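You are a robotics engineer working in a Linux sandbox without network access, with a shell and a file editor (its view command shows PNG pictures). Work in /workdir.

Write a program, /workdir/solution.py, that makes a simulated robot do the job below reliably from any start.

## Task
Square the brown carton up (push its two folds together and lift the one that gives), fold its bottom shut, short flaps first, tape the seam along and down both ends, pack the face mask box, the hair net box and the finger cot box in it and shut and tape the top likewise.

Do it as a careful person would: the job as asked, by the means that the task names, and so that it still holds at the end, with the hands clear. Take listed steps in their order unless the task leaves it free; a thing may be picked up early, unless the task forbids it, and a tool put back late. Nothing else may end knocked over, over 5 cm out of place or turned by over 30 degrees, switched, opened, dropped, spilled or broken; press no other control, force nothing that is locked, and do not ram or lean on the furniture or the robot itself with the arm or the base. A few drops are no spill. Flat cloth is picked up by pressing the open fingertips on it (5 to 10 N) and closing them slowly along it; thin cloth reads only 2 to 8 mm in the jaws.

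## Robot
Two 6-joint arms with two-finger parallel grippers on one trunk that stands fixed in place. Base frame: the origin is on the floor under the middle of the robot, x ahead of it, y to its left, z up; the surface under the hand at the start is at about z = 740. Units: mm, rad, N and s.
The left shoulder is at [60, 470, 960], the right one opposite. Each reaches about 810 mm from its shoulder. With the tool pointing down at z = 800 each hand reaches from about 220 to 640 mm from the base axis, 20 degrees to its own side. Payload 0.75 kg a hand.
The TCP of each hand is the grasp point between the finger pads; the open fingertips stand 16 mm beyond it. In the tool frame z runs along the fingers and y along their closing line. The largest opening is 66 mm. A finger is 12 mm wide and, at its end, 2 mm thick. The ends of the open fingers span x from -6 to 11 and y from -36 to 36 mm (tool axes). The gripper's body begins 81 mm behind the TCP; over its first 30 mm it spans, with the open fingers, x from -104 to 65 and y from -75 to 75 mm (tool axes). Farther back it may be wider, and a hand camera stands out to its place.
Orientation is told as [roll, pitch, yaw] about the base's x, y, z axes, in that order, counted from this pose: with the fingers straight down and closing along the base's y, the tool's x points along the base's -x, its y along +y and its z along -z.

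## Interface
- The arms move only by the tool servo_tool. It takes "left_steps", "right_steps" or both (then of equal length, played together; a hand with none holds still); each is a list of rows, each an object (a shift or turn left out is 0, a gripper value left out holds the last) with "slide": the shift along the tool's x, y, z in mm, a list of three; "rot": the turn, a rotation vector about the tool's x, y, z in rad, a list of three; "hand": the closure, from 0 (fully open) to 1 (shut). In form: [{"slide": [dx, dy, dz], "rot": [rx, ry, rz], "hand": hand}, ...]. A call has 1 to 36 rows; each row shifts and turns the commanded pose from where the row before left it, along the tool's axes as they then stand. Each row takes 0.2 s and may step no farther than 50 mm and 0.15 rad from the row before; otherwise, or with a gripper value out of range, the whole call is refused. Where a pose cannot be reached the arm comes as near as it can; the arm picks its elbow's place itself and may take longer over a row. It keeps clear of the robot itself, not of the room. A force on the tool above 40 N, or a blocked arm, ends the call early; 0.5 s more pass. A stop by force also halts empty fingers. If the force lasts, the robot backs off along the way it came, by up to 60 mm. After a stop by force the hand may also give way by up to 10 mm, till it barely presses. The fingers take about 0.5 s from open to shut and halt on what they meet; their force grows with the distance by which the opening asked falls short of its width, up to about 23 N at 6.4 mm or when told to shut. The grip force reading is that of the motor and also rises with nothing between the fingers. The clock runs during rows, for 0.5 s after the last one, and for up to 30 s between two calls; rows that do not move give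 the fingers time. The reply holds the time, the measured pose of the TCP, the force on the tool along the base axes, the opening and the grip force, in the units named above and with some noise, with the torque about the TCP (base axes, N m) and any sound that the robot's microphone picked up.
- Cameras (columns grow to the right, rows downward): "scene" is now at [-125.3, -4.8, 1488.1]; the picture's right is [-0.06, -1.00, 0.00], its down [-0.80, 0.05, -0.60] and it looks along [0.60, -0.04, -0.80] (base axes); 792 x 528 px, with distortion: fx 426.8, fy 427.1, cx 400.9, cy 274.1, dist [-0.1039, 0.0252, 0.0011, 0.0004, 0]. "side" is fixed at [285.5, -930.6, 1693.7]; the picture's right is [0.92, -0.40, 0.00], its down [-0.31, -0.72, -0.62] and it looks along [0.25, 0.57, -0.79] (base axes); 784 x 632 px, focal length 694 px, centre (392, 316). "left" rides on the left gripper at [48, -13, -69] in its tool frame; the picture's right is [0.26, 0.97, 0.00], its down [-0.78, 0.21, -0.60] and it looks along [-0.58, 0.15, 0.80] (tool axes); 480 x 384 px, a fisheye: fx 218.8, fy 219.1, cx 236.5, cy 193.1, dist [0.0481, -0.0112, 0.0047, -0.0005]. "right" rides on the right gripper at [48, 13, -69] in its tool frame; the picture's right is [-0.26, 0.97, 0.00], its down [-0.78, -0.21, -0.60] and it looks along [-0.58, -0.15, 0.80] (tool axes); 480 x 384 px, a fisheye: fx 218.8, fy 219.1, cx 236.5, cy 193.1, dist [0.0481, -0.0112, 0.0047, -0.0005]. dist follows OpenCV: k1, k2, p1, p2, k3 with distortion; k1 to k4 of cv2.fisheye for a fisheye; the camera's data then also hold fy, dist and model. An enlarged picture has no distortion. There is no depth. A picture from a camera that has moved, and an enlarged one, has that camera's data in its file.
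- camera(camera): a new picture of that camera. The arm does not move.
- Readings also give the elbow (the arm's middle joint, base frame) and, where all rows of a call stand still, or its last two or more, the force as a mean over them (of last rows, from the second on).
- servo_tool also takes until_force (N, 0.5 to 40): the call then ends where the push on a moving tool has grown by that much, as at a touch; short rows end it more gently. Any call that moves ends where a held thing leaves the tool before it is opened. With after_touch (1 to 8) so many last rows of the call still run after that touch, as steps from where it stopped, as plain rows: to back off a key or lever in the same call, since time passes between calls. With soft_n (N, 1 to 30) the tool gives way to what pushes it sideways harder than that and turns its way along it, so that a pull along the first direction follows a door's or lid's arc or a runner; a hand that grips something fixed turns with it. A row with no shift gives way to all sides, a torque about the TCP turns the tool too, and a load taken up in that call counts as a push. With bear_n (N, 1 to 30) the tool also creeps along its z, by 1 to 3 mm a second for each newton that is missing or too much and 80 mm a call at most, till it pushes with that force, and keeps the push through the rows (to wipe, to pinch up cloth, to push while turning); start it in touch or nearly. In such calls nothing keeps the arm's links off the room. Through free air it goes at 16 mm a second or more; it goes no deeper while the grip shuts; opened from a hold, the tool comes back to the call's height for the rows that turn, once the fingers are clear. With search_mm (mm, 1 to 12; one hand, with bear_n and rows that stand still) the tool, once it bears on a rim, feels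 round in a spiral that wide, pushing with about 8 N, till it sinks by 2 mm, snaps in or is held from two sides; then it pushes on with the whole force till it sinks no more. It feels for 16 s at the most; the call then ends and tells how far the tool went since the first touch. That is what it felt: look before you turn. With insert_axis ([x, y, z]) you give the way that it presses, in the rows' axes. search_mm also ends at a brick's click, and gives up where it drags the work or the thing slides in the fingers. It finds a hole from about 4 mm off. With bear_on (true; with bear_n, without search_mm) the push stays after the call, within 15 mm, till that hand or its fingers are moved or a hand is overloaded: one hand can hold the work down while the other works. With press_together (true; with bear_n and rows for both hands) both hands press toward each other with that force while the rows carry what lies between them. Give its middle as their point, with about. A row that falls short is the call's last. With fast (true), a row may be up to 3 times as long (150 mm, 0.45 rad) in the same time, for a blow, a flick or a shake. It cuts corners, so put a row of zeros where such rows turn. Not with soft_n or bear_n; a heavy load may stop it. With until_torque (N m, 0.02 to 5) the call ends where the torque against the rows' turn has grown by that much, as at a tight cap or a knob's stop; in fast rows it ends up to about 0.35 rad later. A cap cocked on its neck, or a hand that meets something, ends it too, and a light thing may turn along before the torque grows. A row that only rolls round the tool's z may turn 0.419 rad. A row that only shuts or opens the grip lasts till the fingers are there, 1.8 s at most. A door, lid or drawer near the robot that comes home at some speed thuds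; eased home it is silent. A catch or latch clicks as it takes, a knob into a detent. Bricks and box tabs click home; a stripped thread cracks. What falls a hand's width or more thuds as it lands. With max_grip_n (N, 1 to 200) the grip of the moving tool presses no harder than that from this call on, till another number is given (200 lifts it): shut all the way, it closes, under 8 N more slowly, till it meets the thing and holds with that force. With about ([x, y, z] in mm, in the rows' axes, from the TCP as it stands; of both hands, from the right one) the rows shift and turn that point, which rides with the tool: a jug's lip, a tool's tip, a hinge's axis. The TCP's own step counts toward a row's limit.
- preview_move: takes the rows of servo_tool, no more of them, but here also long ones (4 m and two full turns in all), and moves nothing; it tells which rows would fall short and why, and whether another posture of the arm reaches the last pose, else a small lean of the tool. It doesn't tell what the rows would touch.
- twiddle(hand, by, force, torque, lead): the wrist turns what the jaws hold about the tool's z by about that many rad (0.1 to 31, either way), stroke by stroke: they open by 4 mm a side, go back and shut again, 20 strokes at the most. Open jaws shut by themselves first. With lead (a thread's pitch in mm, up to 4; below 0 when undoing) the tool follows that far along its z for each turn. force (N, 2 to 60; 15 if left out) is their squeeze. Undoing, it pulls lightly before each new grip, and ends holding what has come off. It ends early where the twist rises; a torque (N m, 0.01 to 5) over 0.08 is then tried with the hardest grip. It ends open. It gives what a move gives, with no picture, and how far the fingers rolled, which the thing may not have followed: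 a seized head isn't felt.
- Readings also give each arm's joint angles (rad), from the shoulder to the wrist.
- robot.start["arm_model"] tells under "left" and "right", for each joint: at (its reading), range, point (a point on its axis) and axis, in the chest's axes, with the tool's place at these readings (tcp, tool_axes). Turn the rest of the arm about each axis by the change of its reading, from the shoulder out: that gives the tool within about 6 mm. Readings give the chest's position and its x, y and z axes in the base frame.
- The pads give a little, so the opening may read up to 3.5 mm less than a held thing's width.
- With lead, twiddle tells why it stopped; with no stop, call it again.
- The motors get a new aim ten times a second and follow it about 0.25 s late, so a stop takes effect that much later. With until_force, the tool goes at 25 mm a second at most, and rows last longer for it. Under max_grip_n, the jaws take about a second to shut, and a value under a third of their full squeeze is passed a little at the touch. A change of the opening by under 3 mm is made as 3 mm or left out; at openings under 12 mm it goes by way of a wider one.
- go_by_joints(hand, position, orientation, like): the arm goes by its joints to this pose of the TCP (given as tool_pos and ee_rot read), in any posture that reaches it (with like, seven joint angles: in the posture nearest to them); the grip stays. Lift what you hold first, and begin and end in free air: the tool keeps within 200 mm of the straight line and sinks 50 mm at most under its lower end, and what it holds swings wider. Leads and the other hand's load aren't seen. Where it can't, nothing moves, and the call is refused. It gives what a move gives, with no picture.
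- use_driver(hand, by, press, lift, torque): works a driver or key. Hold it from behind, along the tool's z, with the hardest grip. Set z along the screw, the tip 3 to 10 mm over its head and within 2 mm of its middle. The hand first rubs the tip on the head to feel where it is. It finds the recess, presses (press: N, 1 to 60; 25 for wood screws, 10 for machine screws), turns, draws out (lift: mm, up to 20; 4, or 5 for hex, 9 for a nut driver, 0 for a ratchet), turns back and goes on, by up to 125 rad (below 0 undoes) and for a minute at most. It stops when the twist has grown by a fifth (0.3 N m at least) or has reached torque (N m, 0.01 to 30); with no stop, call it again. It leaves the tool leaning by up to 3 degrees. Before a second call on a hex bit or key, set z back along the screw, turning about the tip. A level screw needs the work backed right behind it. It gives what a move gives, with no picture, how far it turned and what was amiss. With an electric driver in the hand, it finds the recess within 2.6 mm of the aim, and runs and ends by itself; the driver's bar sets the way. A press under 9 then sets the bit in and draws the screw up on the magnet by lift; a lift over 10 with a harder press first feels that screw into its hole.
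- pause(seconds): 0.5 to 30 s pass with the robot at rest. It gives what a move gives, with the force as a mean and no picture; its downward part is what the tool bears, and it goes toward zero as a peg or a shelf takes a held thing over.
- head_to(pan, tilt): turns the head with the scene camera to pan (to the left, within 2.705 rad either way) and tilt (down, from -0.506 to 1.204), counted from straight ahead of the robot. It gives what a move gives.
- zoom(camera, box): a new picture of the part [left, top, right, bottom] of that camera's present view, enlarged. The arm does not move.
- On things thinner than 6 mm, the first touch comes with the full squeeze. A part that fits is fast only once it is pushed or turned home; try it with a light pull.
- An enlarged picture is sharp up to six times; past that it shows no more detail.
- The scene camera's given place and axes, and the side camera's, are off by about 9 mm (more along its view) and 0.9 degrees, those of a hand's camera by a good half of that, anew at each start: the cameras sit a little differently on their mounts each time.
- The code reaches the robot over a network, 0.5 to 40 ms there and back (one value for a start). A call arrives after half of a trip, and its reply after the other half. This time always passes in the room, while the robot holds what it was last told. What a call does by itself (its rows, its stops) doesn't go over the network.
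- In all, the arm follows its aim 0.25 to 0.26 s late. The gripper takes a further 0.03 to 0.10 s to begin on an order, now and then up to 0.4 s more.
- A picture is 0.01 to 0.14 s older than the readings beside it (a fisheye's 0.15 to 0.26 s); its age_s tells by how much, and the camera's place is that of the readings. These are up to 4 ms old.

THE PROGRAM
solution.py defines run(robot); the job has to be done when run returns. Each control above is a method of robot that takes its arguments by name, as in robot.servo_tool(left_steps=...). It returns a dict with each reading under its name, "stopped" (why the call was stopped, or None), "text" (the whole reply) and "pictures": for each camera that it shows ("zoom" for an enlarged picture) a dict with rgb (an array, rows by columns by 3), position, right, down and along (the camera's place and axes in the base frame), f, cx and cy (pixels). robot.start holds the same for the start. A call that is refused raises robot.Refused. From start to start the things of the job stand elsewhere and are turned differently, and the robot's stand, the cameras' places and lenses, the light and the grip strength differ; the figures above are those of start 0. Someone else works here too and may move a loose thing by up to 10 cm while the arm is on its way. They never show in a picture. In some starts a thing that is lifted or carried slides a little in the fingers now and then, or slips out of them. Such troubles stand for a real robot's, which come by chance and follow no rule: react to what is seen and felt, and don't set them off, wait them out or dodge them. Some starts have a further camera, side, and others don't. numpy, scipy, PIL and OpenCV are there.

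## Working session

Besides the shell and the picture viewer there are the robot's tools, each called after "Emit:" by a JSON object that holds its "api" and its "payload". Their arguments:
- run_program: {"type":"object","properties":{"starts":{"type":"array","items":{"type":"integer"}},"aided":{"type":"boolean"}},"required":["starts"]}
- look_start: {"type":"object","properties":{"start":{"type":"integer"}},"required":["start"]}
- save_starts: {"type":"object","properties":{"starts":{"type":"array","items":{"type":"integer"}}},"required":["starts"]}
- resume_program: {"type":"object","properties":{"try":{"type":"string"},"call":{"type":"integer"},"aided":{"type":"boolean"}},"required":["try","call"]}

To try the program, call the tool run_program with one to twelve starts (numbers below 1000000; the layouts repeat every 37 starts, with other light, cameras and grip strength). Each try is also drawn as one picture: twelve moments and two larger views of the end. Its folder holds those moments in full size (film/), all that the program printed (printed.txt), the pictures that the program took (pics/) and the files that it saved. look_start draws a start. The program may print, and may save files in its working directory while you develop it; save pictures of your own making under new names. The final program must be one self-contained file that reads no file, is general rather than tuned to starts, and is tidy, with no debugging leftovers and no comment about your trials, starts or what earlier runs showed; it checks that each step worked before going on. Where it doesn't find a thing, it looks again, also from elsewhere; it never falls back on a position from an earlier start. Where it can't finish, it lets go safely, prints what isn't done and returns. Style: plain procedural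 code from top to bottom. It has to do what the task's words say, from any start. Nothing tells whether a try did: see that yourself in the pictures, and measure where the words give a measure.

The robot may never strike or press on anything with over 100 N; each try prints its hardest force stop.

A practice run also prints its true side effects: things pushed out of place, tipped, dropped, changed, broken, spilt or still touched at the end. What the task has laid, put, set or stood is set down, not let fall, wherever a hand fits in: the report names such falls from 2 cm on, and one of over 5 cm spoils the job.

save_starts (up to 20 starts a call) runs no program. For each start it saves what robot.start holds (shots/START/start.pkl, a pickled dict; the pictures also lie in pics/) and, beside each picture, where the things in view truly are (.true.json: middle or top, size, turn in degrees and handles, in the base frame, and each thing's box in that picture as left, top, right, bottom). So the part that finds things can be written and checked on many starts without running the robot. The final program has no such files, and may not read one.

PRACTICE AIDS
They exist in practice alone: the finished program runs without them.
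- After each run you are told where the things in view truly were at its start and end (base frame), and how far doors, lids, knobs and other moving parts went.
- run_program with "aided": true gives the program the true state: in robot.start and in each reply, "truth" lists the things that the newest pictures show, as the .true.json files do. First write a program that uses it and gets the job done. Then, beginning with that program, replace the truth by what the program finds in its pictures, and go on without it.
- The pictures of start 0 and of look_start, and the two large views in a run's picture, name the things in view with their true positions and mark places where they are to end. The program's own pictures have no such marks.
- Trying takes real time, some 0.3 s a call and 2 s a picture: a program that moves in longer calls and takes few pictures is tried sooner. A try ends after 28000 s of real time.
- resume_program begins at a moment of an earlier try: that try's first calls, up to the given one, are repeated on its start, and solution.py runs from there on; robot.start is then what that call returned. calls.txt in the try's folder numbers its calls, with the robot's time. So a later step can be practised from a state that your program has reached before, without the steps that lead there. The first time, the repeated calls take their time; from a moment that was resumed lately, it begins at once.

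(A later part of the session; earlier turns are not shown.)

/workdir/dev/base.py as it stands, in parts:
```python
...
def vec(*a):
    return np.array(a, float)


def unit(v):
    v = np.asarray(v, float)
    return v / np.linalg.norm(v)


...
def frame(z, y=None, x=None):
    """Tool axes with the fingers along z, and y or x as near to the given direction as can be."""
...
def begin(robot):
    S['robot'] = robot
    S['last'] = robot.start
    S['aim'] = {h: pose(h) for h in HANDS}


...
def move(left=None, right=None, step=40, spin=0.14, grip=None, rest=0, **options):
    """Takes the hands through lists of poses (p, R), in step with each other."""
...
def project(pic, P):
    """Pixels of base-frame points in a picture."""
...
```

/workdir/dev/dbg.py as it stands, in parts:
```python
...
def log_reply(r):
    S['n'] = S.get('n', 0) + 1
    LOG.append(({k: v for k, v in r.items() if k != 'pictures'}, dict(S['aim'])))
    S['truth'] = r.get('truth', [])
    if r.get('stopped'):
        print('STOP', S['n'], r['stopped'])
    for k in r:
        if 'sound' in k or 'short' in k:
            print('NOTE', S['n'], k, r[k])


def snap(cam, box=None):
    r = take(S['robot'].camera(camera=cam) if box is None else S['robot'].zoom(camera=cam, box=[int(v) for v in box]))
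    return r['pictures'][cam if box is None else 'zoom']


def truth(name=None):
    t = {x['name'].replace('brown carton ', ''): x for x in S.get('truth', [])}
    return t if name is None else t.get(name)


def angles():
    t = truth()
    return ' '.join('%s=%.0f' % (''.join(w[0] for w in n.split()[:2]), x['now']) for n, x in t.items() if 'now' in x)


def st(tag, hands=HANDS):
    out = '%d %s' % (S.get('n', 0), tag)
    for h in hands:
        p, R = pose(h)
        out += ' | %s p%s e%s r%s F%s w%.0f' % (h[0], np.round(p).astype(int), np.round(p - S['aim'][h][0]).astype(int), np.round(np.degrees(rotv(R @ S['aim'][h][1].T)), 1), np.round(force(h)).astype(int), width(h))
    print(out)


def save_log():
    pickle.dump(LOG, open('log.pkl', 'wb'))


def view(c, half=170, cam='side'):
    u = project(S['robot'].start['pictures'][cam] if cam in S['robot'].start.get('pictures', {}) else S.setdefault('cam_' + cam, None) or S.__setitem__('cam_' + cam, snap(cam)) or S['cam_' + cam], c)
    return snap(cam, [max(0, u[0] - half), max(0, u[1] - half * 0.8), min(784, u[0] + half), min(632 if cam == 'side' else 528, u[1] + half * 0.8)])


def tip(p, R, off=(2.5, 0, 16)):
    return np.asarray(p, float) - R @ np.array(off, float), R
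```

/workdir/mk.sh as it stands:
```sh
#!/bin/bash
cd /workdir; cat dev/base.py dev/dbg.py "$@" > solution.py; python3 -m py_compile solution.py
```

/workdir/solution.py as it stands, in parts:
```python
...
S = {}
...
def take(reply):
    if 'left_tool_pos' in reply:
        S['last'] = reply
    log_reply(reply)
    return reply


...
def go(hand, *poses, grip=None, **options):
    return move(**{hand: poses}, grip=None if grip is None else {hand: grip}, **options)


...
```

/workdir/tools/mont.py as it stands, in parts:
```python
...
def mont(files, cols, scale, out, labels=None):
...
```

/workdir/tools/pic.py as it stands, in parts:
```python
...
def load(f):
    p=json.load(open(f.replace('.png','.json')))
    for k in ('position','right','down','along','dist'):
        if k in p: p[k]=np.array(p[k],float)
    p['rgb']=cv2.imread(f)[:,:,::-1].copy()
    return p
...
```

View /workdir/view/m.png

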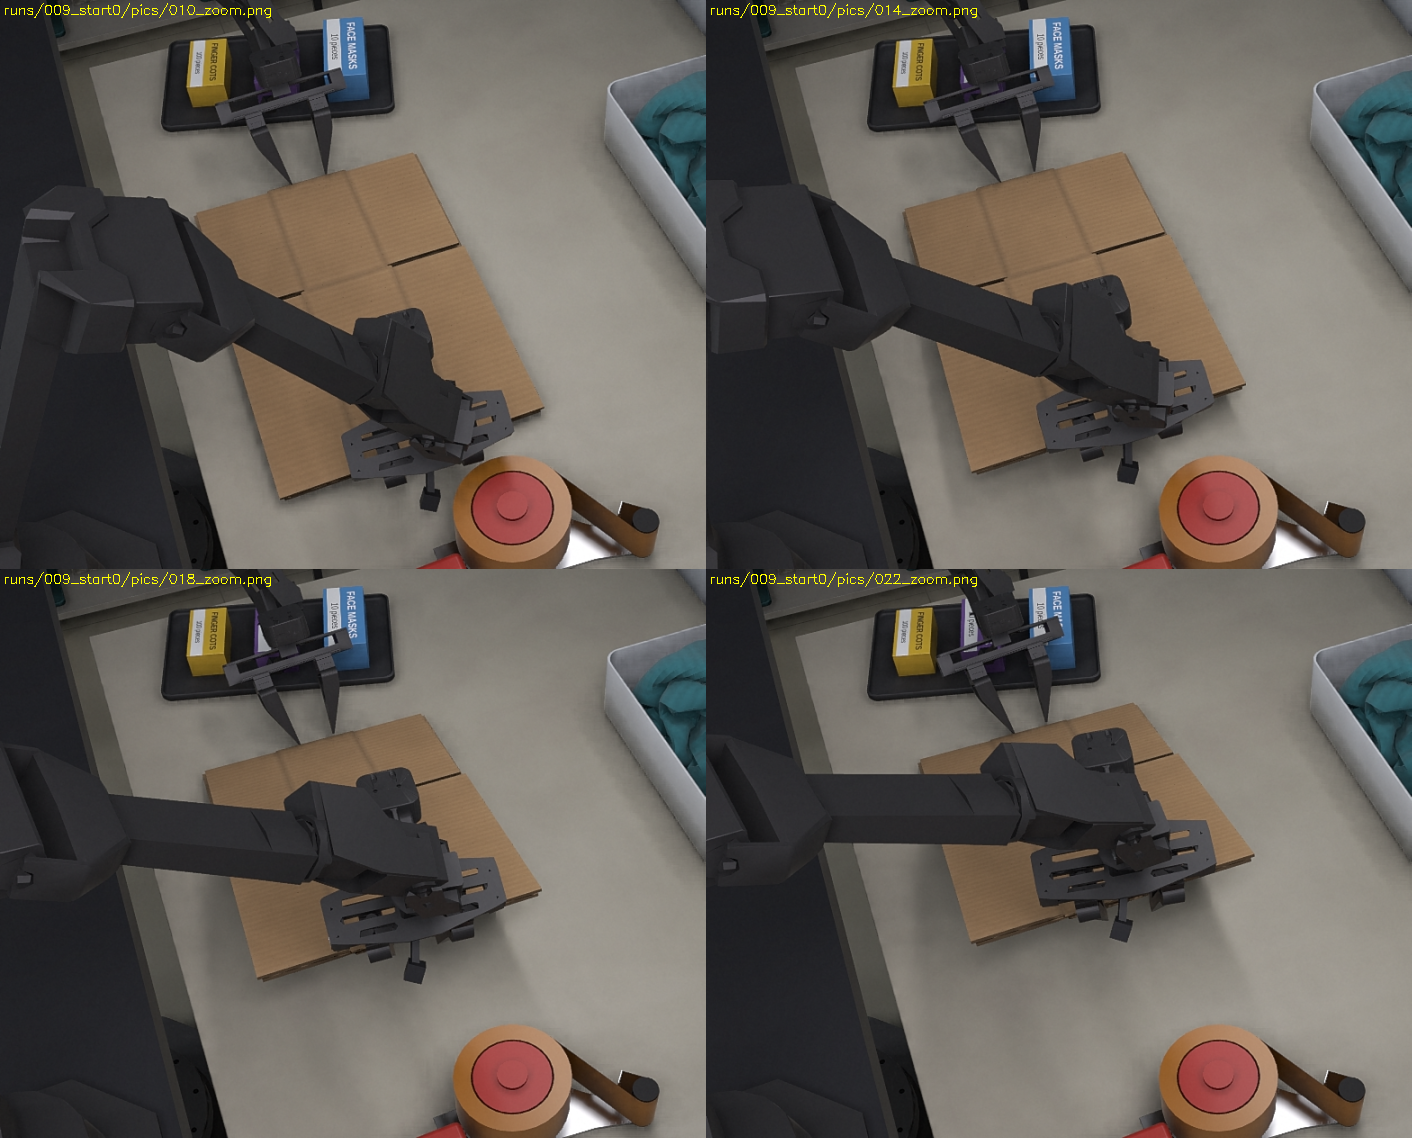

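```bash
cd /workdir; cat > dev/e2.py <<'E'
def wall():
    t = truth()
    for n in ('left wall', 'right wall'):
        if n in t:
            return t[n]['now'], t[n]['axis'], t[n]['pivot']


def run(robot):
    begin(robot)
    cx, yl, yr = 353, -15, -425
    view(vec(cx, yr, 745), 45)
    RL = frame(vec(0, -0.36, -1), x=-Z)
    RR = frame(vec(0, 0.36, -1), x=-Z)
    move([tip(vec(cx, yl + 25, 900), RL)], [tip(vec(cx, yr - 20, 900), RR)], grip={'left': 40, 'right': 40})
    move([tip(vec(cx, yl + 25, 770), RL)], [tip(vec(cx, yr - 20, 770), RR)], step=25)
    move([tip(vec(cx, yl + 20, 745), RL)], [tip(vec(cx, yr - 20, 745), RR)], step=5, rest=2)
    st('z')
    p = snap('left'); u = project(p, vec(cx, yl, 745)); snap('left', [u[0]-70, u[1]-56, u[0]+70, u[1]+56])
    p = snap('right'); u = project(p, vec(cx, yr, 745)); snap('right', [u[0]-70, u[1]-56, u[0]+70, u[1]+56])
    for d, z in ((0, 0), (-10, 0), (-10, 12), (-16, 15), (-22, 18), (-28, 21), (-34, 24), (-40, 27)):
        stop = move([tip(vec(cx, yl + d * 0.7, 745), RL)], [tip(vec(cx, yr - d, 745 + z), RR)], step=4, rest=2)
        snap('scene', [350, 200, 600, 400])
        st('d%d %s' % (d, wall()))
        if stop: break
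    view(vec(cx, -170, 780), 220)
    save_log()
E
./mk.sh dev/e2.py
```

```text
(no output)
```

Emit:
{"api": "run_program", "payload": {"starts": [9], "aided": true}}

```text
start 9: the program ran to its end; ended at 17 s after 23 calls; force stops 1, the hardest at 40 N; side effects: carton left is still touched; picture: runs/010_start9/film.png
truly, at the start (base frame, mm): brown carton middle [353.0, -135.0, 742.0], turned -90.0 degrees; face mask box middle [252.0, 187.0, 765.0], turned 87.0 degrees; brown carton inside top [308.0, -135.0, 828.0], turned -90.0 degrees; hair net box middle [340.0, 183.0, 763.0], turned 87.0 degrees; finger cot box middle [426.0, 179.0, 761.0], turned 87.0 degrees; brown carton back wall middle [353.0, -305.0, 752.0], turned to 178.0 degrees (shut 90.0, open 0.0); brown carton left wall middle [353.0, -100.0, 749.0], turned to 2.0 degrees (shut 90.0, open 0.0); brown carton front top flap middle [447.0, -135.0, 742.0], turned to 0.0 degrees (shut 90.0, open 0.0); brown carton back top flap middle [447.0, -305.0, 752.0], turned to 0.0 degrees (shut 90.0, open 0.0); brown carton left top flap middle [443.0, -100.0, 749.0], turned to 0.0 degrees (shut 90.0, open 0.0); brown carton front bottom flap middle [259.0, -135.0, 742.0], turned to 0.0 degrees (shut 90.0, open 0.0); brown carton back bottom flap middle [259.0, -305.0, 752.0], turned to 0.0 degrees (shut 90.0, open 0.0); brown carton left bottom flap middle [263.0, -100.0, 749.0], turned to 0.0 degrees (shut 90.0, open 0.0); order tray middle [340.0, 183.0, 745.0], turned 87.0 degrees; red tape gun middle [373.0, -550.0, 769.0], turned 0.0 degrees
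truly, at the end (base frame, mm): brown carton middle [365.0, -136.0, 747.0], turned -91.0 degrees; face mask box middle [252.0, 187.0, 765.0], turned 87.0 degrees; brown carton inside top [321.0, -132.0, 834.0], turned -91.0 degrees; hair net box middle [340.0, 183.0, 763.0], turned 87.0 degrees; finger cot box middle [426.0, 179.0, 761.0], turned 87.0 degrees; brown carton left wall middle [366.0, -101.0, 752.0], turned to 2.1 degrees (shut 90.0, open 0.0); brown carton right wall middle [361.0, -341.0, 760.0], turned to 2.1 degrees (shut 90.0, open 0.0); red tape gun middle [373.0, -549.0, 769.0], turned 0.0 degrees; brown carton left bottom flap middle [276.0, -99.0, 752.0], turned to 0.0 degrees (shut 90.0, open 0.0); brown carton left top flap middle [456.0, -102.0, 752.0], turned to -0.0 degrees (shut 90.0, open 0.0); brown carton back wall middle [362.0, -305.0, 765.0], turned to 177.9 degrees (shut 90.0, open 0.0); brown carton right bottom flap middle [272.0, -339.0, 760.0], turned to -0.0 degrees (shut 90.0, open 0.0); brown carton front bottom flap middle [271.0, -135.0, 747.0], turned to 0.0 degrees (shut 90.0, open 0.0); brown carton front top flap middle [459.0, -138.0, 747.0], turned to 0.0 degrees (shut 90.0, open 0.0); brown carton back top flap middle [456.0, -307.0, 765.0], turned to -0.0 degrees (shut 90.0, open 0.0); brown carton back bottom flap middle [268.0, -304.0, 765.0], turned to 0.0 degrees (shut 90.0, open 0.0)
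truly, parts that move: brown carton back wall turns from 90 (shut) to 0 (open) degrees: 178 at the start, 177.9 to 178 on the way, 177.9 at the end; brown carton left wall turns from 90 (shut) to 0 (open) degrees: 2 at the start, 2 to 2.1 on the way, 2.1 at the end; brown carton front top flap turns from 90 (shut) to 0 (open) degrees: 0 at the start, 0 to 0 on the way, 0 at the end; brown carton back top flap turns from 90 (shut) to 0 (open) degrees: 0 at the start, 0 to 0 on the way, -0 at the end; brown carton left top flap turns from 90 (shut) to 0 (open) degrees: 0 at the start, 0 to 0 on the way, -0 at the end; brown carton front bottom flap turns from 90 (shut) to 0 (open) degrees: 0 at the start, 0 to 0 on the way, 0 at the end; brown carton back bottom flap turns from 90 (shut) to 0 (open) degrees: 0 at the start, 0 to 0 on the way, 0 at the end; brown carton left bottom flap turns from 90 (shut) to 0 (open) degrees: 0 at the start, 0 to 0 on the way, 0 at the end
4 z | l p[353   9 764] e[0 1 3] r[-0.   0.4  0.3] F[-3  5  2] w40 | r p[ 355 -442  765] e[2 6 4] r[ 1.  -0.1  0.1] F[-3  0  6] w40
10 d0 (2.0, [-1.0, 0.0, 0.0], [353.0, -184.0, 750.0]) | l p[356  -7 763] e[4 5 2] r[0.2 0.3 0.2] F[-5 10  5] w40 | r p[ 359 -429  763] e[ 6 -1  2] r[ 0.5 -0.8 -0.1] F[ 2 -5  0] w40
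12 d-10 (2.0, [-1.0, 0.0, 0.0], [355.0, -184.0, 750.0]) | l p[358  -8 763] e[ 5 11  2] r[1.  0.5 0. ] F[-8 19 11] w41 | r p[ 360 -430  762] e[  7 -12   1] r[ 0.1 -1.  -1. ] F[  1 -13   5] w40
14 d-10 (2.0, [-1.0, 0.0, 0.0], [355.0, -184.0, 753.0]) | l p[358  -8 763] e[ 5 11  2] r[1.  0.5 0. ] F[-7 18 11] w41 | r p[ 360 -430  771] e[  7 -12  -2] r[-0.2 -0.9 -1.3] F[  3 -12  -4] w40
16 d-16 (2.1, [-1.0, 0.0, 0.0], [356.0, -185.0, 754.0]) | l p[360  -9 763] e[ 7 14  2] r[ 1.5  0.7 -0. ] F[-10  25  15] w41 | r p[ 361 -431  774] e[  8 -19  -2] r[-0.4 -1.  -1.8] F[  3 -18  -4] w40
18 d-22 (2.1, [-1.0, 0.0, 0.0], [358.0, -185.0, 756.0]) | l p[361 -10 763] e[ 8 18  2] r[1.8 0.8 0.1] F[-11  27  16] w41 | r p[ 363 -431  777] e[ 10 -25  -2] r[-0.6 -1.4 -2.6] F[  3 -21  -3] w39
20 d-28 (2.1, [-1.0, 0.01, 0.0], [361.0, -185.0, 757.0]) | l p[366 -10 763] e[13 21  2] r[2.2 0.8 0.2] F[-11  32  18] w41 | r p[ 365 -431  780] e[ 12 -31  -1] r[-0.9 -1.6 -3.3] F[  2 -25  -3] w39
STOP 21 stopped in row 2 (left hand): the force on the tool passed its limit at 40 N (the readings are from after the stop); the commanded pose is now the measured one
22 d-34 (2.1, [-1.0, 0.02, 0.0], [364.0, -186.0, 758.0]) | l p[370 -10 764] e[0 0 0] r[0. 0. 0.] F[ 4 -4  3] w40 | r p[ 366 -432  782] e[0 0 0] r[0. 0. 0.] F[ 0 -1  2] w40
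```

```bash
cd /workdir; python3 - <<'E'
from tools.mont import *
import glob
fs=sorted(glob.glob('runs/010_start9/pics/*.png'))[4:9]
ims=[(255*(cv2.imread(f)/255.)**0.7).astype(np.uint8) for f in fs]
ims[0]=cv2.resize(ims[0],None,fx=0.61,fy=0.61)
mont([ims[0],ims[2],ims[4]],3,1.3,'view/m.png',['side','left','right'])
E
```

```text
(no output)
```

View /workdir/view/m.png

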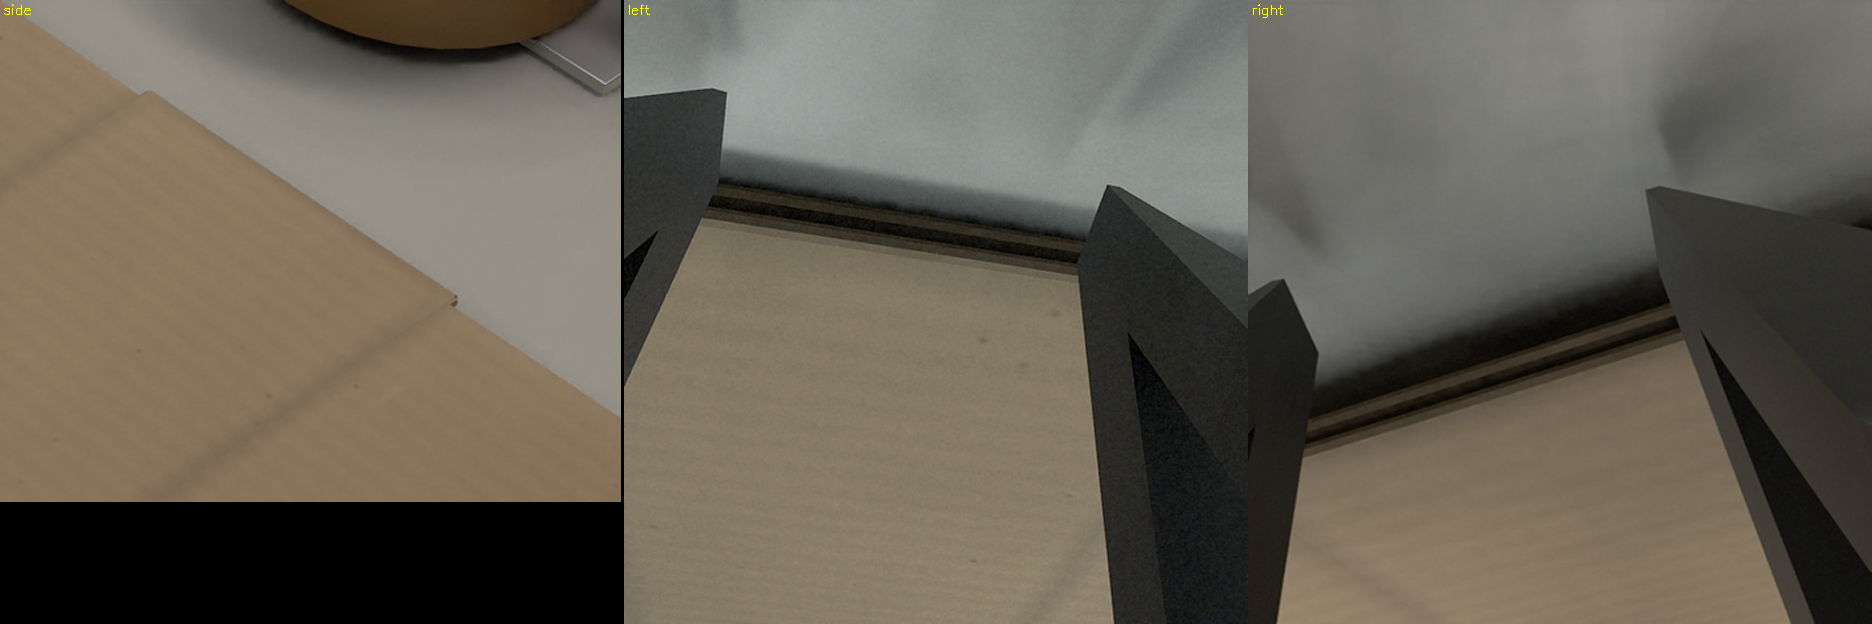

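```bash
cd /workdir; cat > dev/e2.py <<'E'
def wall():
    t = truth()
    for n in ('left wall', 'right wall'):
        if n in t:
            return t[n]['now'], t[n]['pivot']


def run(robot):
    begin(robot)
    cx, yl, yr = 353, -15, -425
    V = [('leftlift', frame(vec(0, -0.36, -1), x=-Z), frame(vec(0, 0.36, -1), x=-Z), 40, 40, 1, 0),
         ('V2', frame(vec(0, -0.8, -1), x=-X), frame(vec(0, 0.0, -1), x=-Y), 0, 40, 0, 1)]
    for name, RL, RR, gl, gr, ll, lr in V:
        move([tip(vec(cx, yl + 25, 800), RL)], [tip(vec(cx, yr - 25, 800), RR)], grip={'left': gl, 'right': gr})
        move([tip(vec(cx, yl + 20, 743), RL)], [tip(vec(cx, yr - 22, 743), RR)], step=10, rest=2)
        st(name)
        for d, z in ((0, 0), (-6, 0), (-8, 12), (-12, 20), (-16, 28), (-22, 36)):
            stop = move([tip(vec(cx, yl + d * 0.7, 743 + z * ll), RL)], [tip(vec(cx, yr - d, 743 + z * lr), RR)], step=4, rest=2)
            st('d%d %s' % (d, wall()))
            if stop: break
        view(vec(cx, -200, 780), 200)
        if wall()[0] > 4:
            break
        move([tip(vec(cx, yl - 5, 745), RL)], [tip(vec(cx, yr + 5, 745), RR)], step=6)
        move([tip(vec(cx, yl + 20, 750), RL)], [tip(vec(cx, yr - 20, 750), RR)], step=6)
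        move([tip(vec(cx, yl + 20, 800), RL)], [tip(vec(cx, yr - 20, 800), RR)])
    save_log()
E
./mk.sh dev/e2.py
```

```text
(no output)
```

Emit:
{"api": "run_program", "payload": {"starts": [9], "aided": true}}

```text
start 9: the program ran to its end; ended at 38 s after 24 calls; force stops 0; side effects: none; picture: runs/011_start9/film.png
truly, at the start (base frame, mm): brown carton middle [353.0, -135.0, 742.0], turned -90.0 degrees; face mask box middle [252.0, 187.0, 765.0], turned 87.0 degrees; brown carton inside top [308.0, -135.0, 828.0], turned -90.0 degrees; hair net box middle [340.0, 183.0, 763.0], turned 87.0 degrees; finger cot box middle [426.0, 179.0, 761.0], turned 87.0 degrees; brown carton back wall middle [353.0, -305.0, 752.0], turned to 178.0 degrees (shut 90.0, open 0.0); brown carton left wall middle [353.0, -100.0, 749.0], turned to 2.0 degrees (shut 90.0, open 0.0); brown carton front top flap middle [447.0, -135.0, 742.0], turned to 0.0 degrees (shut 90.0, open 0.0); brown carton back top flap middle [447.0, -305.0, 752.0], turned to 0.0 degrees (shut 90.0, open 0.0); brown carton left top flap middle [443.0, -100.0, 749.0], turned to 0.0 degrees (shut 90.0, open 0.0); brown carton front bottom flap middle [259.0, -135.0, 742.0], turned to 0.0 degrees (shut 90.0, open 0.0); brown carton back bottom flap middle [259.0, -305.0, 752.0], turned to 0.0 degrees (shut 90.0, open 0.0); brown carton left bottom flap middle [263.0, -100.0, 749.0], turned to 0.0 degrees (shut 90.0, open 0.0); order tray middle [340.0, 183.0, 745.0], turned 87.0 degrees; red tape gun middle [373.0, -550.0, 769.0], turned 0.0 degrees
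truly, at the end (base frame, mm): brown carton middle [357.0, -110.0, 742.0], turned -92.0 degrees; face mask box middle [252.0, 187.0, 765.0], turned 87.0 degrees; brown carton inside top [313.0, -108.0, 828.0], turned -92.0 degrees; hair net box middle [340.0, 183.0, 763.0], turned 87.0 degrees; finger cot box middle [426.0, 179.0, 761.0], turned 87.0 degrees; brown carton left wall middle [359.0, -74.0, 749.0], turned to 2.0 degrees (shut 90.0, open 0.0); brown carton left bottom flap middle [269.0, -72.0, 749.0], turned to 0.0 degrees (shut 90.0, open 0.0); red tape gun middle [373.0, -550.0, 769.0], turned 0.0 degrees; brown carton right wall middle [351.0, -315.0, 745.0], turned to 2.0 degrees (shut 90.0, open 0.0); brown carton left top flap middle [448.0, -77.0, 749.0], turned to 0.0 degrees (shut 90.0, open 0.0); brown carton front bottom flap middle [264.0, -107.0, 742.0], turned to 0.0 degrees (shut 90.0, open 0.0); brown carton right bottom flap middle [261.0, -312.0, 745.0], turned to -0.0 degrees (shut 90.0, open 0.0); brown carton back wall middle [352.0, -279.0, 752.0], turned to 178.0 degrees (shut 90.0, open 0.0); brown carton front top flap middle [451.0, -112.0, 742.0], turned to 0.0 degrees (shut 90.0, open 0.0); order tray middle [340.0, 183.0, 745.0], turned 87.0 degrees; brown carton back bottom flap middle [259.0, -277.0, 752.0], turned to 0.0 degrees (shut 90.0, open 0.0)
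truly, parts that move: brown carton back wall turns from 90 (shut) to 0 (open) degrees: 178 at the start, 178 to 178 on the way, 178 at the end; brown carton left wall turns from 90 (shut) to 0 (open) degrees: 2 at the start, 2 to 2 on the way, 2 at the end; brown carton front top flap turns from 90 (shut) to 0 (open) degrees: 0 at the start, 0 to 0 on the way, 0 at the end; brown carton back top flap turns from 90 (shut) to 0 (open) degrees: 0 at the start, 0 to 0 on the way, 0 at the end; brown carton left top flap turns from 90 (shut) to 0 (open) degrees: 0 at the start, 0 to 0 on the way, 0 at the end; brown carton front bottom flap turns from 90 (shut) to 0 (open) degrees: 0 at the start, 0 to 0 on the way, 0 at the end; brown carton back bottom flap turns from 90 (shut) to 0 (open) degrees: 0 at the start, 0 to 0 on the way, 0 at the end; brown carton left bottom flap turns from 90 (shut) to 0 (open) degrees: 0 at the start, 0 to 0 on the way, 0 at the end
2 leftlift | l p[352   8 762] e[-1  0  3] r[ 0.1  0.3 -0.1] F[-3  4  2] w40 | r p[ 357 -444  765] e[4 6 6] r[ 0.9 -0.5  0.5] F[0 1 6] w40
3 d0 (2.0, [354.0, -184.0, 750.0]) | l p[356  -7 763] e[3 5 4] r[0.4 0.4 0.1] F[-5 11  6] w40 | r p[ 359 -430  762] e[ 6 -2  3] r[ 0.5 -0.5 -0.2] F[ 1 -5  1] w40
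4 d-6 (2.0, [355.0, -185.0, 750.0]) | l p[358  -8 763] e[5 8 4] r[ 0.7  0.4 -0. ] F[-7 16  9] w40 | r p[ 360 -431  761] e[ 7 -9  2] r[ 0.2 -0.9 -1. ] F[ 2 -9  0] w40
5 d-8 (2.0, [355.0, -181.0, 750.0]) | l p[358  -8 764] e[ 5  9 -7] r[1.1 0.7 0.3] F[-1  7  2] w40 | r p[ 360 -426  761] e[ 7 -6  2] r[ 0.3 -0.9 -0.7] F[ 2 -8  0] w40
6 d-12 (2.0, [356.0, -167.0, 750.0]) | l p[350 -15 769] e[ -2   5 -10] r[ 1.2  1.  -0.1] F[ 0  2 -2] w40 | r p[ 358 -413  761] e[5 3 2] r[ 0.6 -0.6  0.2] F[ 2 -1  0] w40
7 d-16 (2.0, [356.0, -163.0, 750.0]) | l p[351 -16 773] e[ -2   7 -14] r[ 1.4  1.1 -0. ] F[ 0  1 -3] w40 | r p[ 357 -408  761] e[4 4 2] r[ 0.8 -0.4  0. ] F[ 2 -1  0] w40
8 d-22 (2.0, [357.0, -157.0, 750.0]) | l p[352 -22 781] e[ -1   6 -14] r[ 1.4  1.1 -0. ] F[ 0  1 -3] w40 | r p[ 358 -403  761] e[5 3 2] r[ 0.8 -0.5  0.1] F[ 1 -1  1] w40
14 V2 | l p[356  14 763] e[ 0 -1  8] r[-0.5  0.2  0. ] F[-4  5  7] w0 | r p[ 358 -441  760] e[5 4 1] r[ 0.9 -0.5  0.3] F[ 0 -1  2] w40
15 d0 (2.0, [359.0, -158.0, 750.0]) | l p[362  -2 763] e[6 3 8] r[-0.5 -0.1  0.6] F[-3  6  6] w0 | r p[ 354 -420  759] e[1 3 0] r[ 0.9 -0.1  0.1] F[-3 -1  2] w40
16 d-6 (2.0, [359.0, -163.0, 750.0]) | l p[362  -7 763] e[6 2 7] r[-0.5 -0.1  0.6] F[-3  6  6] w0 | r p[ 353 -413  759] e[0 3 0] r[ 0.8 -0.1  0.1] F[-3 -2  1] w40
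17 d-8 (2.0, [359.0, -164.0, 750.0]) | l p[362  -8 763] e[6 2 7] r[-0.5 -0.2  0.5] F[-3  6  6] w0 | r p[ 350 -414  767] e[-3  1 -4] r[0.7 0.9 0.2] F[-1 -1 -3] w40
18 d-12 (2.0, [359.0, -166.0, 750.0]) | l p[362 -10 763] e[6 3 7] r[-0.5 -0.1  0.6] F[-3  6  6] w0 | r p[ 350 -410  775] e[-3  1 -4] r[0.6 0.9 0.1] F[-1 -1 -3] w40
19 d-16 (2.0, [359.0, -169.0, 750.0]) | l p[362 -13 762] e[6 3 7] r[-0.4 -0.1  0.6] F[-2  6  6] w0 | r p[ 349 -406  783] e[-4  0 -4] r[0.6 0.9 0.1] F[-1 -1 -4] w40
20 d-22 (2.0, [359.0, -173.0, 750.0]) | l p[361 -17 763] e[6 4 7] r[-0.4 -0.1  0.7] F[-3  6  6] w0 | r p[ 349 -400  791] e[-4  1 -4] r[0.6 1.  0.1] F[-1 -1 -4] w40
```

```bash
cd /workdir; cat > dev/e2.py <<'E'
def wall():
    t = truth()
    for n in ('left wall', 'right wall'):
        if n in t:
            return t[n]['now'], t[n]['pivot']


def run(robot):
    begin(robot)
    V = [('V2', frame(vec(0, -0.8, -1), x=-X), frame(vec(0, 0.0, -1), x=-Y), 0, 40, 742, 742),
         ('V3', frame(vec(0, -0.8, -1), x=-X), frame(vec(0, 0.5, -1), x=-X), 0, 0, 742, 747),
         ('V4', frame(vec(0, -0.8, -1), x=-X), frame(vec(0, 0.0, -1), x=-X), 0, 0, 742, 742),
         ('V5', frame(vec(0, -0.3, -1), x=-X), frame(vec(0, 0.0, -1), x=-X), 0, 0, 742, 742)]
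    for name, RL, RR, gl, gr, zl, zr in V:
        snap('side')
        t = truth('left wall')
        o = vec(*t['pivot'][:2], 0); a = -unit(vec(*t['axis'][:2], 0)); b = np.cross(Z, a)
        L = lambda d, z: tip(o + b * (170 + d) + Z * z, RL)
        Rr = lambda d, z: tip(o - b * (240 + d) + Z * z, RR)
        move([L(25, 800)], [Rr(25, 800)], grip={'left': gl, 'right': gr})
        move([L(20, zl)], [Rr(22, zr)], step=10, rest=2)
        st(name)
        for d, z in ((0, 0), (-8, 0), (-10, 12), (-14, 20), (-20, 28), (-26, 36)):
            stop = move([L(d * 0.7, zl)], [Rr(d, zr + z)], step=4, rest=2)
            if d < -8: st('d%d %s' % (d, wall()))
            if stop or wall()[0] > 6: break
        view(vec(353, -200, 780), 200)
        if wall()[0] > 4:
            break
        move([L(-5, zl)], [Rr(-5, zr + 2)], step=6)
        move([L(20, 750)], [Rr(20, 750)], step=6)
        move([L(20, 800)], [Rr(20, 800)])
    save_log()
E
./mk.sh dev/e2.py
```

```text
(no output)
```

Emit:
{"api": "run_program", "payload": {"starts": [9], "aided": true}}

```text
start 9: the program ran to its end; ended at 12 s after 8 calls; force stops 0; side effects: carton is still touched; carton back is still touched; picture: runs/012_start9/film.png
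truly, at the start (base frame, mm): brown carton middle [353.0, -135.0, 742.0], turned -90.0 degrees; face mask box middle [252.0, 187.0, 765.0], turned 87.0 degrees; brown carton inside top [308.0, -135.0, 828.0], turned -90.0 degrees; hair net box middle [340.0, 183.0, 763.0], turned 87.0 degrees; finger cot box middle [426.0, 179.0, 761.0], turned 87.0 degrees; brown carton back wall middle [353.0, -305.0, 752.0], turned to 178.0 degrees (shut 90.0, open 0.0); brown carton left wall middle [353.0, -100.0, 749.0], turned to 2.0 degrees (shut 90.0, open 0.0); brown carton front top flap middle [447.0, -135.0, 742.0], turned to 0.0 degrees (shut 90.0, open 0.0); brown carton back top flap middle [447.0, -305.0, 752.0], turned to 0.0 degrees (shut 90.0, open 0.0); brown carton left top flap middle [443.0, -100.0, 749.0], turned to 0.0 degrees (shut 90.0, open 0.0); brown carton front bottom flap middle [259.0, -135.0, 742.0], turned to 0.0 degrees (shut 90.0, open 0.0); brown carton back bottom flap middle [259.0, -305.0, 752.0], turned to 0.0 degrees (shut 90.0, open 0.0); brown carton left bottom flap middle [263.0, -100.0, 749.0], turned to 0.0 degrees (shut 90.0, open 0.0); order tray middle [340.0, 183.0, 745.0], turned 87.0 degrees; red tape gun middle [373.0, -550.0, 769.0], turned 0.0 degrees
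truly, at the end (base frame, mm): brown carton middle [362.0, -133.0, 742.0], turned -93.0 degrees; face mask box middle [252.0, 187.0, 765.0], turned 87.0 degrees; brown carton inside top [318.0, -131.0, 828.0], turned -93.0 degrees; hair net box middle [340.0, 183.0, 763.0], turned 87.0 degrees; finger cot box middle [426.0, 179.0, 761.0], turned 87.0 degrees; brown carton right wall middle [351.0, -338.0, 751.0], turned to 6.1 degrees (shut 90.0, open 0.0); brown carton left wall middle [364.0, -98.0, 755.0], turned to 6.1 degrees (shut 90.0, open 0.0); red tape gun middle [373.0, -550.0, 769.0], turned 0.0 degrees; brown carton back wall middle [353.0, -302.0, 764.0], turned to 173.9 degrees (shut 90.0, open 0.0); brown carton left bottom flap middle [274.0, -93.0, 755.0], turned to 0.0 degrees (shut 90.0, open 0.0); brown carton right bottom flap middle [261.0, -333.0, 751.0], turned to -0.0 degrees (shut 90.0, open 0.0); brown carton left top flap middle [454.0, -103.0, 755.0], turned to 0.0 degrees (shut 90.0, open 0.0); brown carton back top flap middle [447.0, -307.0, 764.0], turned to 0.0 degrees (shut 90.0, open 0.0); brown carton back bottom flap middle [259.0, -297.0, 764.0], turned to 0.0 degrees (shut 90.0, open 0.0); brown carton front bottom flap middle [269.0, -128.0, 742.0], turned to 0.0 degrees (shut 90.0, open 0.0); brown carton front top flap middle [456.0, -138.0, 742.0], turned to 0.0 degrees (shut 90.0, open 0.0)
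truly, parts that move: brown carton back wall turns from 90 (shut) to 0 (open) degrees: 178 at the start, 173.9 to 178 on the way, 173.9 at the end; brown carton left wall turns from 90 (shut) to 0 (open) degrees: 2 at the start, 2 to 6.1 on the way, 6.1 at the end; brown carton front top flap turns from 90 (shut) to 0 (open) degrees: 0 at the start, 0 to 0 on the way, 0 at the end; brown carton back top flap turns from 90 (shut) to 0 (open) degrees: 0 at the start, 0 to 0 on the way, 0 at the end; brown carton left top flap turns from 90 (shut) to 0 (open) degrees: 0 at the start, 0 to 0 on the way, 0 at the end; brown carton front bottom flap turns from 90 (shut) to 0 (open) degrees: 0 at the start, 0 to 0 on the way, 0 at the end; brown carton back bottom flap turns from 90 (shut) to 0 (open) degrees: 0 at the start, 0 to 0 on the way, 0 at the end; brown carton left bottom flap turns from 90 (shut) to 0 (open) degrees: 0 at the start, 0 to 0 on the way, 0 at the end
3 V2 | l p[354  14 758] e[-2 -1  3] r[-0.1  0.4 -0.1] F[-3  3  3] w0 | r p[ 357 -442  762] e[4 3 4] r[ 0.7 -0.5 -0.2] F[ 1 -1  2] w40
6 d-10 (3.7, [358.0, -182.0, 755.0]) | l p[366   0 756] e[11 12  2] r[0.3 0.1 0.9] F[-7 19 10] w0 | r p[ 348 -429  765] e[ -5 -16  -5] r[-0.4  1.7 -1.2] F[ -2 -15  -4] w40
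7 d-14 (6.1, [360.0, -182.0, 762.0]) | l p[369   0 756] e[14 15  2] r[0.5 0.1 1.2] F[-7 21 12] w0 | r p[ 348 -429  772] e[ -5 -20  -6] r[-0.7  1.8 -1.3] F[ -3 -18  -3] w40
```

```bash
cd /workdir
python3 - <<'E'
s=open('/workdir/dev/dbg.py').read()
s=s.replace("dict(S['aim'])))","dict(S['aim']), pickle.dumps({k: v for k, v in S.items() if k not in ('robot', 'last', 'pics')})))")
s+='''
def restore(robot):
    import base64
    S.update(pickle.loads(base64.b64decode(STATE)))
    S['robot'], S['last'] = robot, robot.start
    if 'left_tool_pos' not in robot.start:
        S['last'] = pickle.loads(base64.b64decode(LAST))

'''
s=s.replace("""    u = project(S['robot'].start['pictures'][cam] if cam in S['robot'].start.get('pictures', {}) else S.setdefault('cam_' + cam, None) or S.__setitem__('cam_' + cam, snap(cam)) or S['cam_' + cam], c)
""","""    if 'cam_' + cam not in S:
        S['cam_' + cam] = {k: v for k, v in (S['robot'].start.get('pictures', {}).get(cam) or snap(cam)).items() if k != 'rgb'}
    u = project(S['cam_' + cam], c)
""")
open('/workdir/dev/dbg.py','w').write(s)
E
cat > tools/res.py <<'E'
import sys,pickle,base64,subprocess,glob
run,call=sys.argv[1],int(sys.argv[2])
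run=glob.glob('/workdir/runs/'+run+'*')[0]
L=pickle.load(open(run+'/log.pkl','rb'))
st=None
for i,l in enumerate(L):
    s=pickle.loads(l[2]) if len(l)>2 else {'aim':l[1],'n':i+1}
    if 'left_tool_pos' in l[0]: last=l[0]
    if s['n']==call: st=s; break
subprocess.run(['/workdir/mk.sh']+sys.argv[3:])
open('/workdir/solution.py','a').write('\nSTATE = %r\nLAST = %r\n'%(base64.b64encode(pickle.dumps(st)),base64.b64encode(pickle.dumps(last))))
print(run.split('/')[-1],call)
E
cat > dev/e4.py <<'E'
def wall():
    t = truth()
    for n in ('left wall', 'right wall'):
        if n in t:
            return t[n]['now']


def run(robot):
    restore(robot)
    cx, yl, yr = 353, -15, -425
    RR = frame(-Z, x=-Y)
    RL = frame(vec(0, -0.8, -1), x=-X)
    def arc(a):
        t = math.radians(a)
        return tip(vec(cx - 5, -255 + 3 - 170 * math.cos(t), 733 + 170 * math.sin(t)), RR)
    for a in (12, 20, 35, 50):
        move([tip(vec(cx + 2, yl - 2, 742), RL)], [arc(a)], step=6, rest=2)
        st('a%d %s' % (a, wall()))
    view(vec(cx, -200, 780), 200)
    go('right', tip(vec(cx, -400, 850), RR), step=5, rest=2)
    st('free %s' % wall())
    view(vec(cx, -200, 780), 200)
    take(robot.pause(seconds=5))
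    st('free ' + angles())
    save_log()
E
python3 tools/res.py 012 8 dev/e4.py
```

```text
012_start9 8
```

Emit:
{"api": "resume_program", "payload": {"try": "012_start9", "call": 8, "aided": true}}

```text
start 9: the program ran to its end; ended at 28 s after 9 calls; force stops 0; side effects: carton is still touched; carton right is still touched; carton back is still touched; carton left is still touched; picture: runs/013_start9/film.png
truly, at the start (base frame, mm): brown carton middle [353.0, -135.0, 742.0], turned -90.0 degrees; face mask box middle [252.0, 187.0, 765.0], turned 87.0 degrees; brown carton inside top [308.0, -135.0, 828.0], turned -90.0 degrees; hair net box middle [340.0, 183.0, 763.0], turned 87.0 degrees; finger cot box middle [426.0, 179.0, 761.0], turned 87.0 degrees; brown carton back wall middle [353.0, -305.0, 752.0], turned to 178.0 degrees (shut 90.0, open 0.0); brown carton left wall middle [353.0, -100.0, 749.0], turned to 2.0 degrees (shut 90.0, open 0.0); brown carton front top flap middle [447.0, -135.0, 742.0], turned to 0.0 degrees (shut 90.0, open 0.0); brown carton back top flap middle [447.0, -305.0, 752.0], turned to 0.0 degrees (shut 90.0, open 0.0); brown carton left top flap middle [443.0, -100.0, 749.0], turned to 0.0 degrees (shut 90.0, open 0.0); brown carton front bottom flap middle [259.0, -135.0, 742.0], turned to 0.0 degrees (shut 90.0, open 0.0); brown carton back bottom flap middle [259.0, -305.0, 752.0], turned to 0.0 degrees (shut 90.0, open 0.0); brown carton left bottom flap middle [263.0, -100.0, 749.0], turned to 0.0 degrees (shut 90.0, open 0.0); order tray middle [340.0, 183.0, 745.0], turned 87.0 degrees; red tape gun middle [373.0, -550.0, 769.0], turned 0.0 degrees
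truly, at the end (base frame, mm): brown carton middle [360.0, -137.0, 744.0], turned -92.0 degrees; face mask box middle [252.0, 187.0, 765.0], turned 87.0 degrees; brown carton inside top [316.0, -134.0, 831.0], turned -92.0 degrees; hair net box middle [340.0, 183.0, 763.0], turned 87.0 degrees; finger cot box middle [426.0, 179.0, 761.0], turned 87.0 degrees; brown carton left wall middle [362.0, -81.0, 800.0], turned to 39.3 degrees (shut 90.0, open 0.0); brown carton right wall middle [355.0, -323.0, 802.0], turned to 39.3 degrees (shut 90.0, open 0.0); brown carton left bottom flap middle [272.0, -78.0, 800.0], turned to 0.0 degrees (shut 90.0, open 0.0); brown carton left top flap middle [452.0, -83.0, 800.0], turned to 0.0 degrees (shut 90.0, open 0.0); brown carton back wall middle [357.0, -266.0, 858.0], turned to 140.7 degrees (shut 90.0, open 0.0); brown carton right bottom flap middle [265.0, -320.0, 802.0], turned to -0.0 degrees (shut 90.0, open 0.0); brown carton back top flap middle [450.0, -269.0, 858.0], turned to 0.0 degrees (shut 90.0, open 0.0); brown carton front bottom flap middle [267.0, -135.0, 744.0], turned to 0.0 degrees (shut 90.0, open 0.0); brown carton back bottom flap middle [263.0, -264.0, 858.0], turned to 0.0 degrees (shut 90.0, open 0.0); brown carton front top flap middle [454.0, -140.0, 744.0], turned to 0.0 degrees (shut 90.0, open 0.0); red tape gun middle [373.0, -550.0, 769.0], turned 0.0 degrees
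truly, parts that move: brown carton back wall turns from 90 (shut) to 0 (open) degrees: 178 at the start, 132.6 to 178 on the way, 140.7 at the end; brown carton left wall turns from 90 (shut) to 0 (open) degrees: 2 at the start, 2 to 47.4 on the way, 39.3 at the end; brown carton front top flap turns from 90 (shut) to 0 (open) degrees: 0 at the start, 0 to 0 on the way, 0 at the end; brown carton back top flap turns from 90 (shut) to 0 (open) degrees: 0 at the start, 0 to 0 on the way, 0 at the end; brown carton left top flap turns from 90 (shut) to 0 (open) degrees: 0 at the start, 0 to 0 on the way, 0 at the end; brown carton front bottom flap turns from 90 (shut) to 0 (open) degrees: 0 at the start, 0 to 0 on the way, 0 at the end; brown carton back bottom flap turns from 90 (shut) to 0 (open) degrees: 0 at the start, 0 to 0 on the way, 0 at the end; brown carton left bottom flap turns from 90 (shut) to 0 (open) degrees: 0 at the start, 0 to 0 on the way, 0 at the end
9 a12 9.1 | l p[371   0 757] e[14  7  2] r[ 0.  -0.2  1. ] F[0 9 5] w0 | r p[ 351 -427  781] e[  3 -12  -3] r[-0.3  0.6 -1.4] F[  3 -11  -3] w40
10 a20 16.7 | l p[371   0 757] e[14  8  2] r[-0.1 -0.1  1.2] F[0 9 6] w0 | r p[ 345 -422  803] e[ -3 -13  -4] r[-0.4  1.2 -0.9] F[  0 -12  -2] w40
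11 a35 31.0 | l p[372   1 756] e[14  8  2] r[-0.  -0.   1.3] F[0 9 6] w0 | r p[ 346 -406  842] e[ -2 -17  -5] r[-0.8  1.2 -0.9] F[ -2 -13   1] w40
12 a50 47.4 | l p[372   2 755] e[14  9  0] r[0.2 0.  1.4] F[1 8 4] w0 | r p[ 349 -376  878] e[  1 -17  -1] r[-1.1  0.6 -0.9] F[ -3 -13   6] w40
15 free 39.3 | l p[364  -4 755] e[6 4 0] r[0.  0.2 0.6] F[0 3 2] w0 | r p[ 356 -395  869] e[3 2 3] r[ 0.4 -0.5 -0.2] F[1 0 2] w40
17 free lw=39 lb=0 lt=0 bw=141 rb=-0 bt=0 fb=0 bb=0 ft=0 | l p[364  -4 754] e[6 3 0] r[0.  0.2 0.6] F[0 3 2] w0 | r p[ 355 -396  868] e[2 2 2] r[ 0.4 -0.3 -0.2] F[ 0 -1  2] w40
```

```bash
cd /workdir; cat > dev/e4.py <<'E'
def wall():
    t = truth()
    for n in ('left wall', 'right wall'):
        if n in t:
            return t[n]['now'], t[n]['pivot']


def run(robot):
    restore(robot)
    cx, yl, yr = 353, -15, -425
    RR = frame(-Z, x=-Y)
    RL = frame(vec(0, -0.8, -1), x=-X)
    def arc(a, d=0):
        t = math.radians(a)
        return tip(vec(cx - 5, -255 - d - 170 * math.cos(t), 730 + 170 * math.sin(t)), RR)
    for a in (55, 70, 85, 95):
        move([tip(vec(cx + 2, yl - 2, 742), RL)], [arc(a, 10)], step=6, rest=2)
        st('a%d %s' % (a, wall()))
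    view(vec(cx, -200, 830), 200)
    for a in (85, 75, 65, 55, 45, 35, 25):
        move([tip(vec(cx + 2, yl - 2, 742), RL)], [arc(a, 10)], step=6, rest=2)
        st('a%d %s' % (a, wall()))
    view(vec(cx, -200, 830), 200)
    take(robot.pause(seconds=5))
    st('free ' + angles())
    save_log()
E
python3 tools/res.py 013 12 dev/e4.py
```

```text
013_start9 12
```

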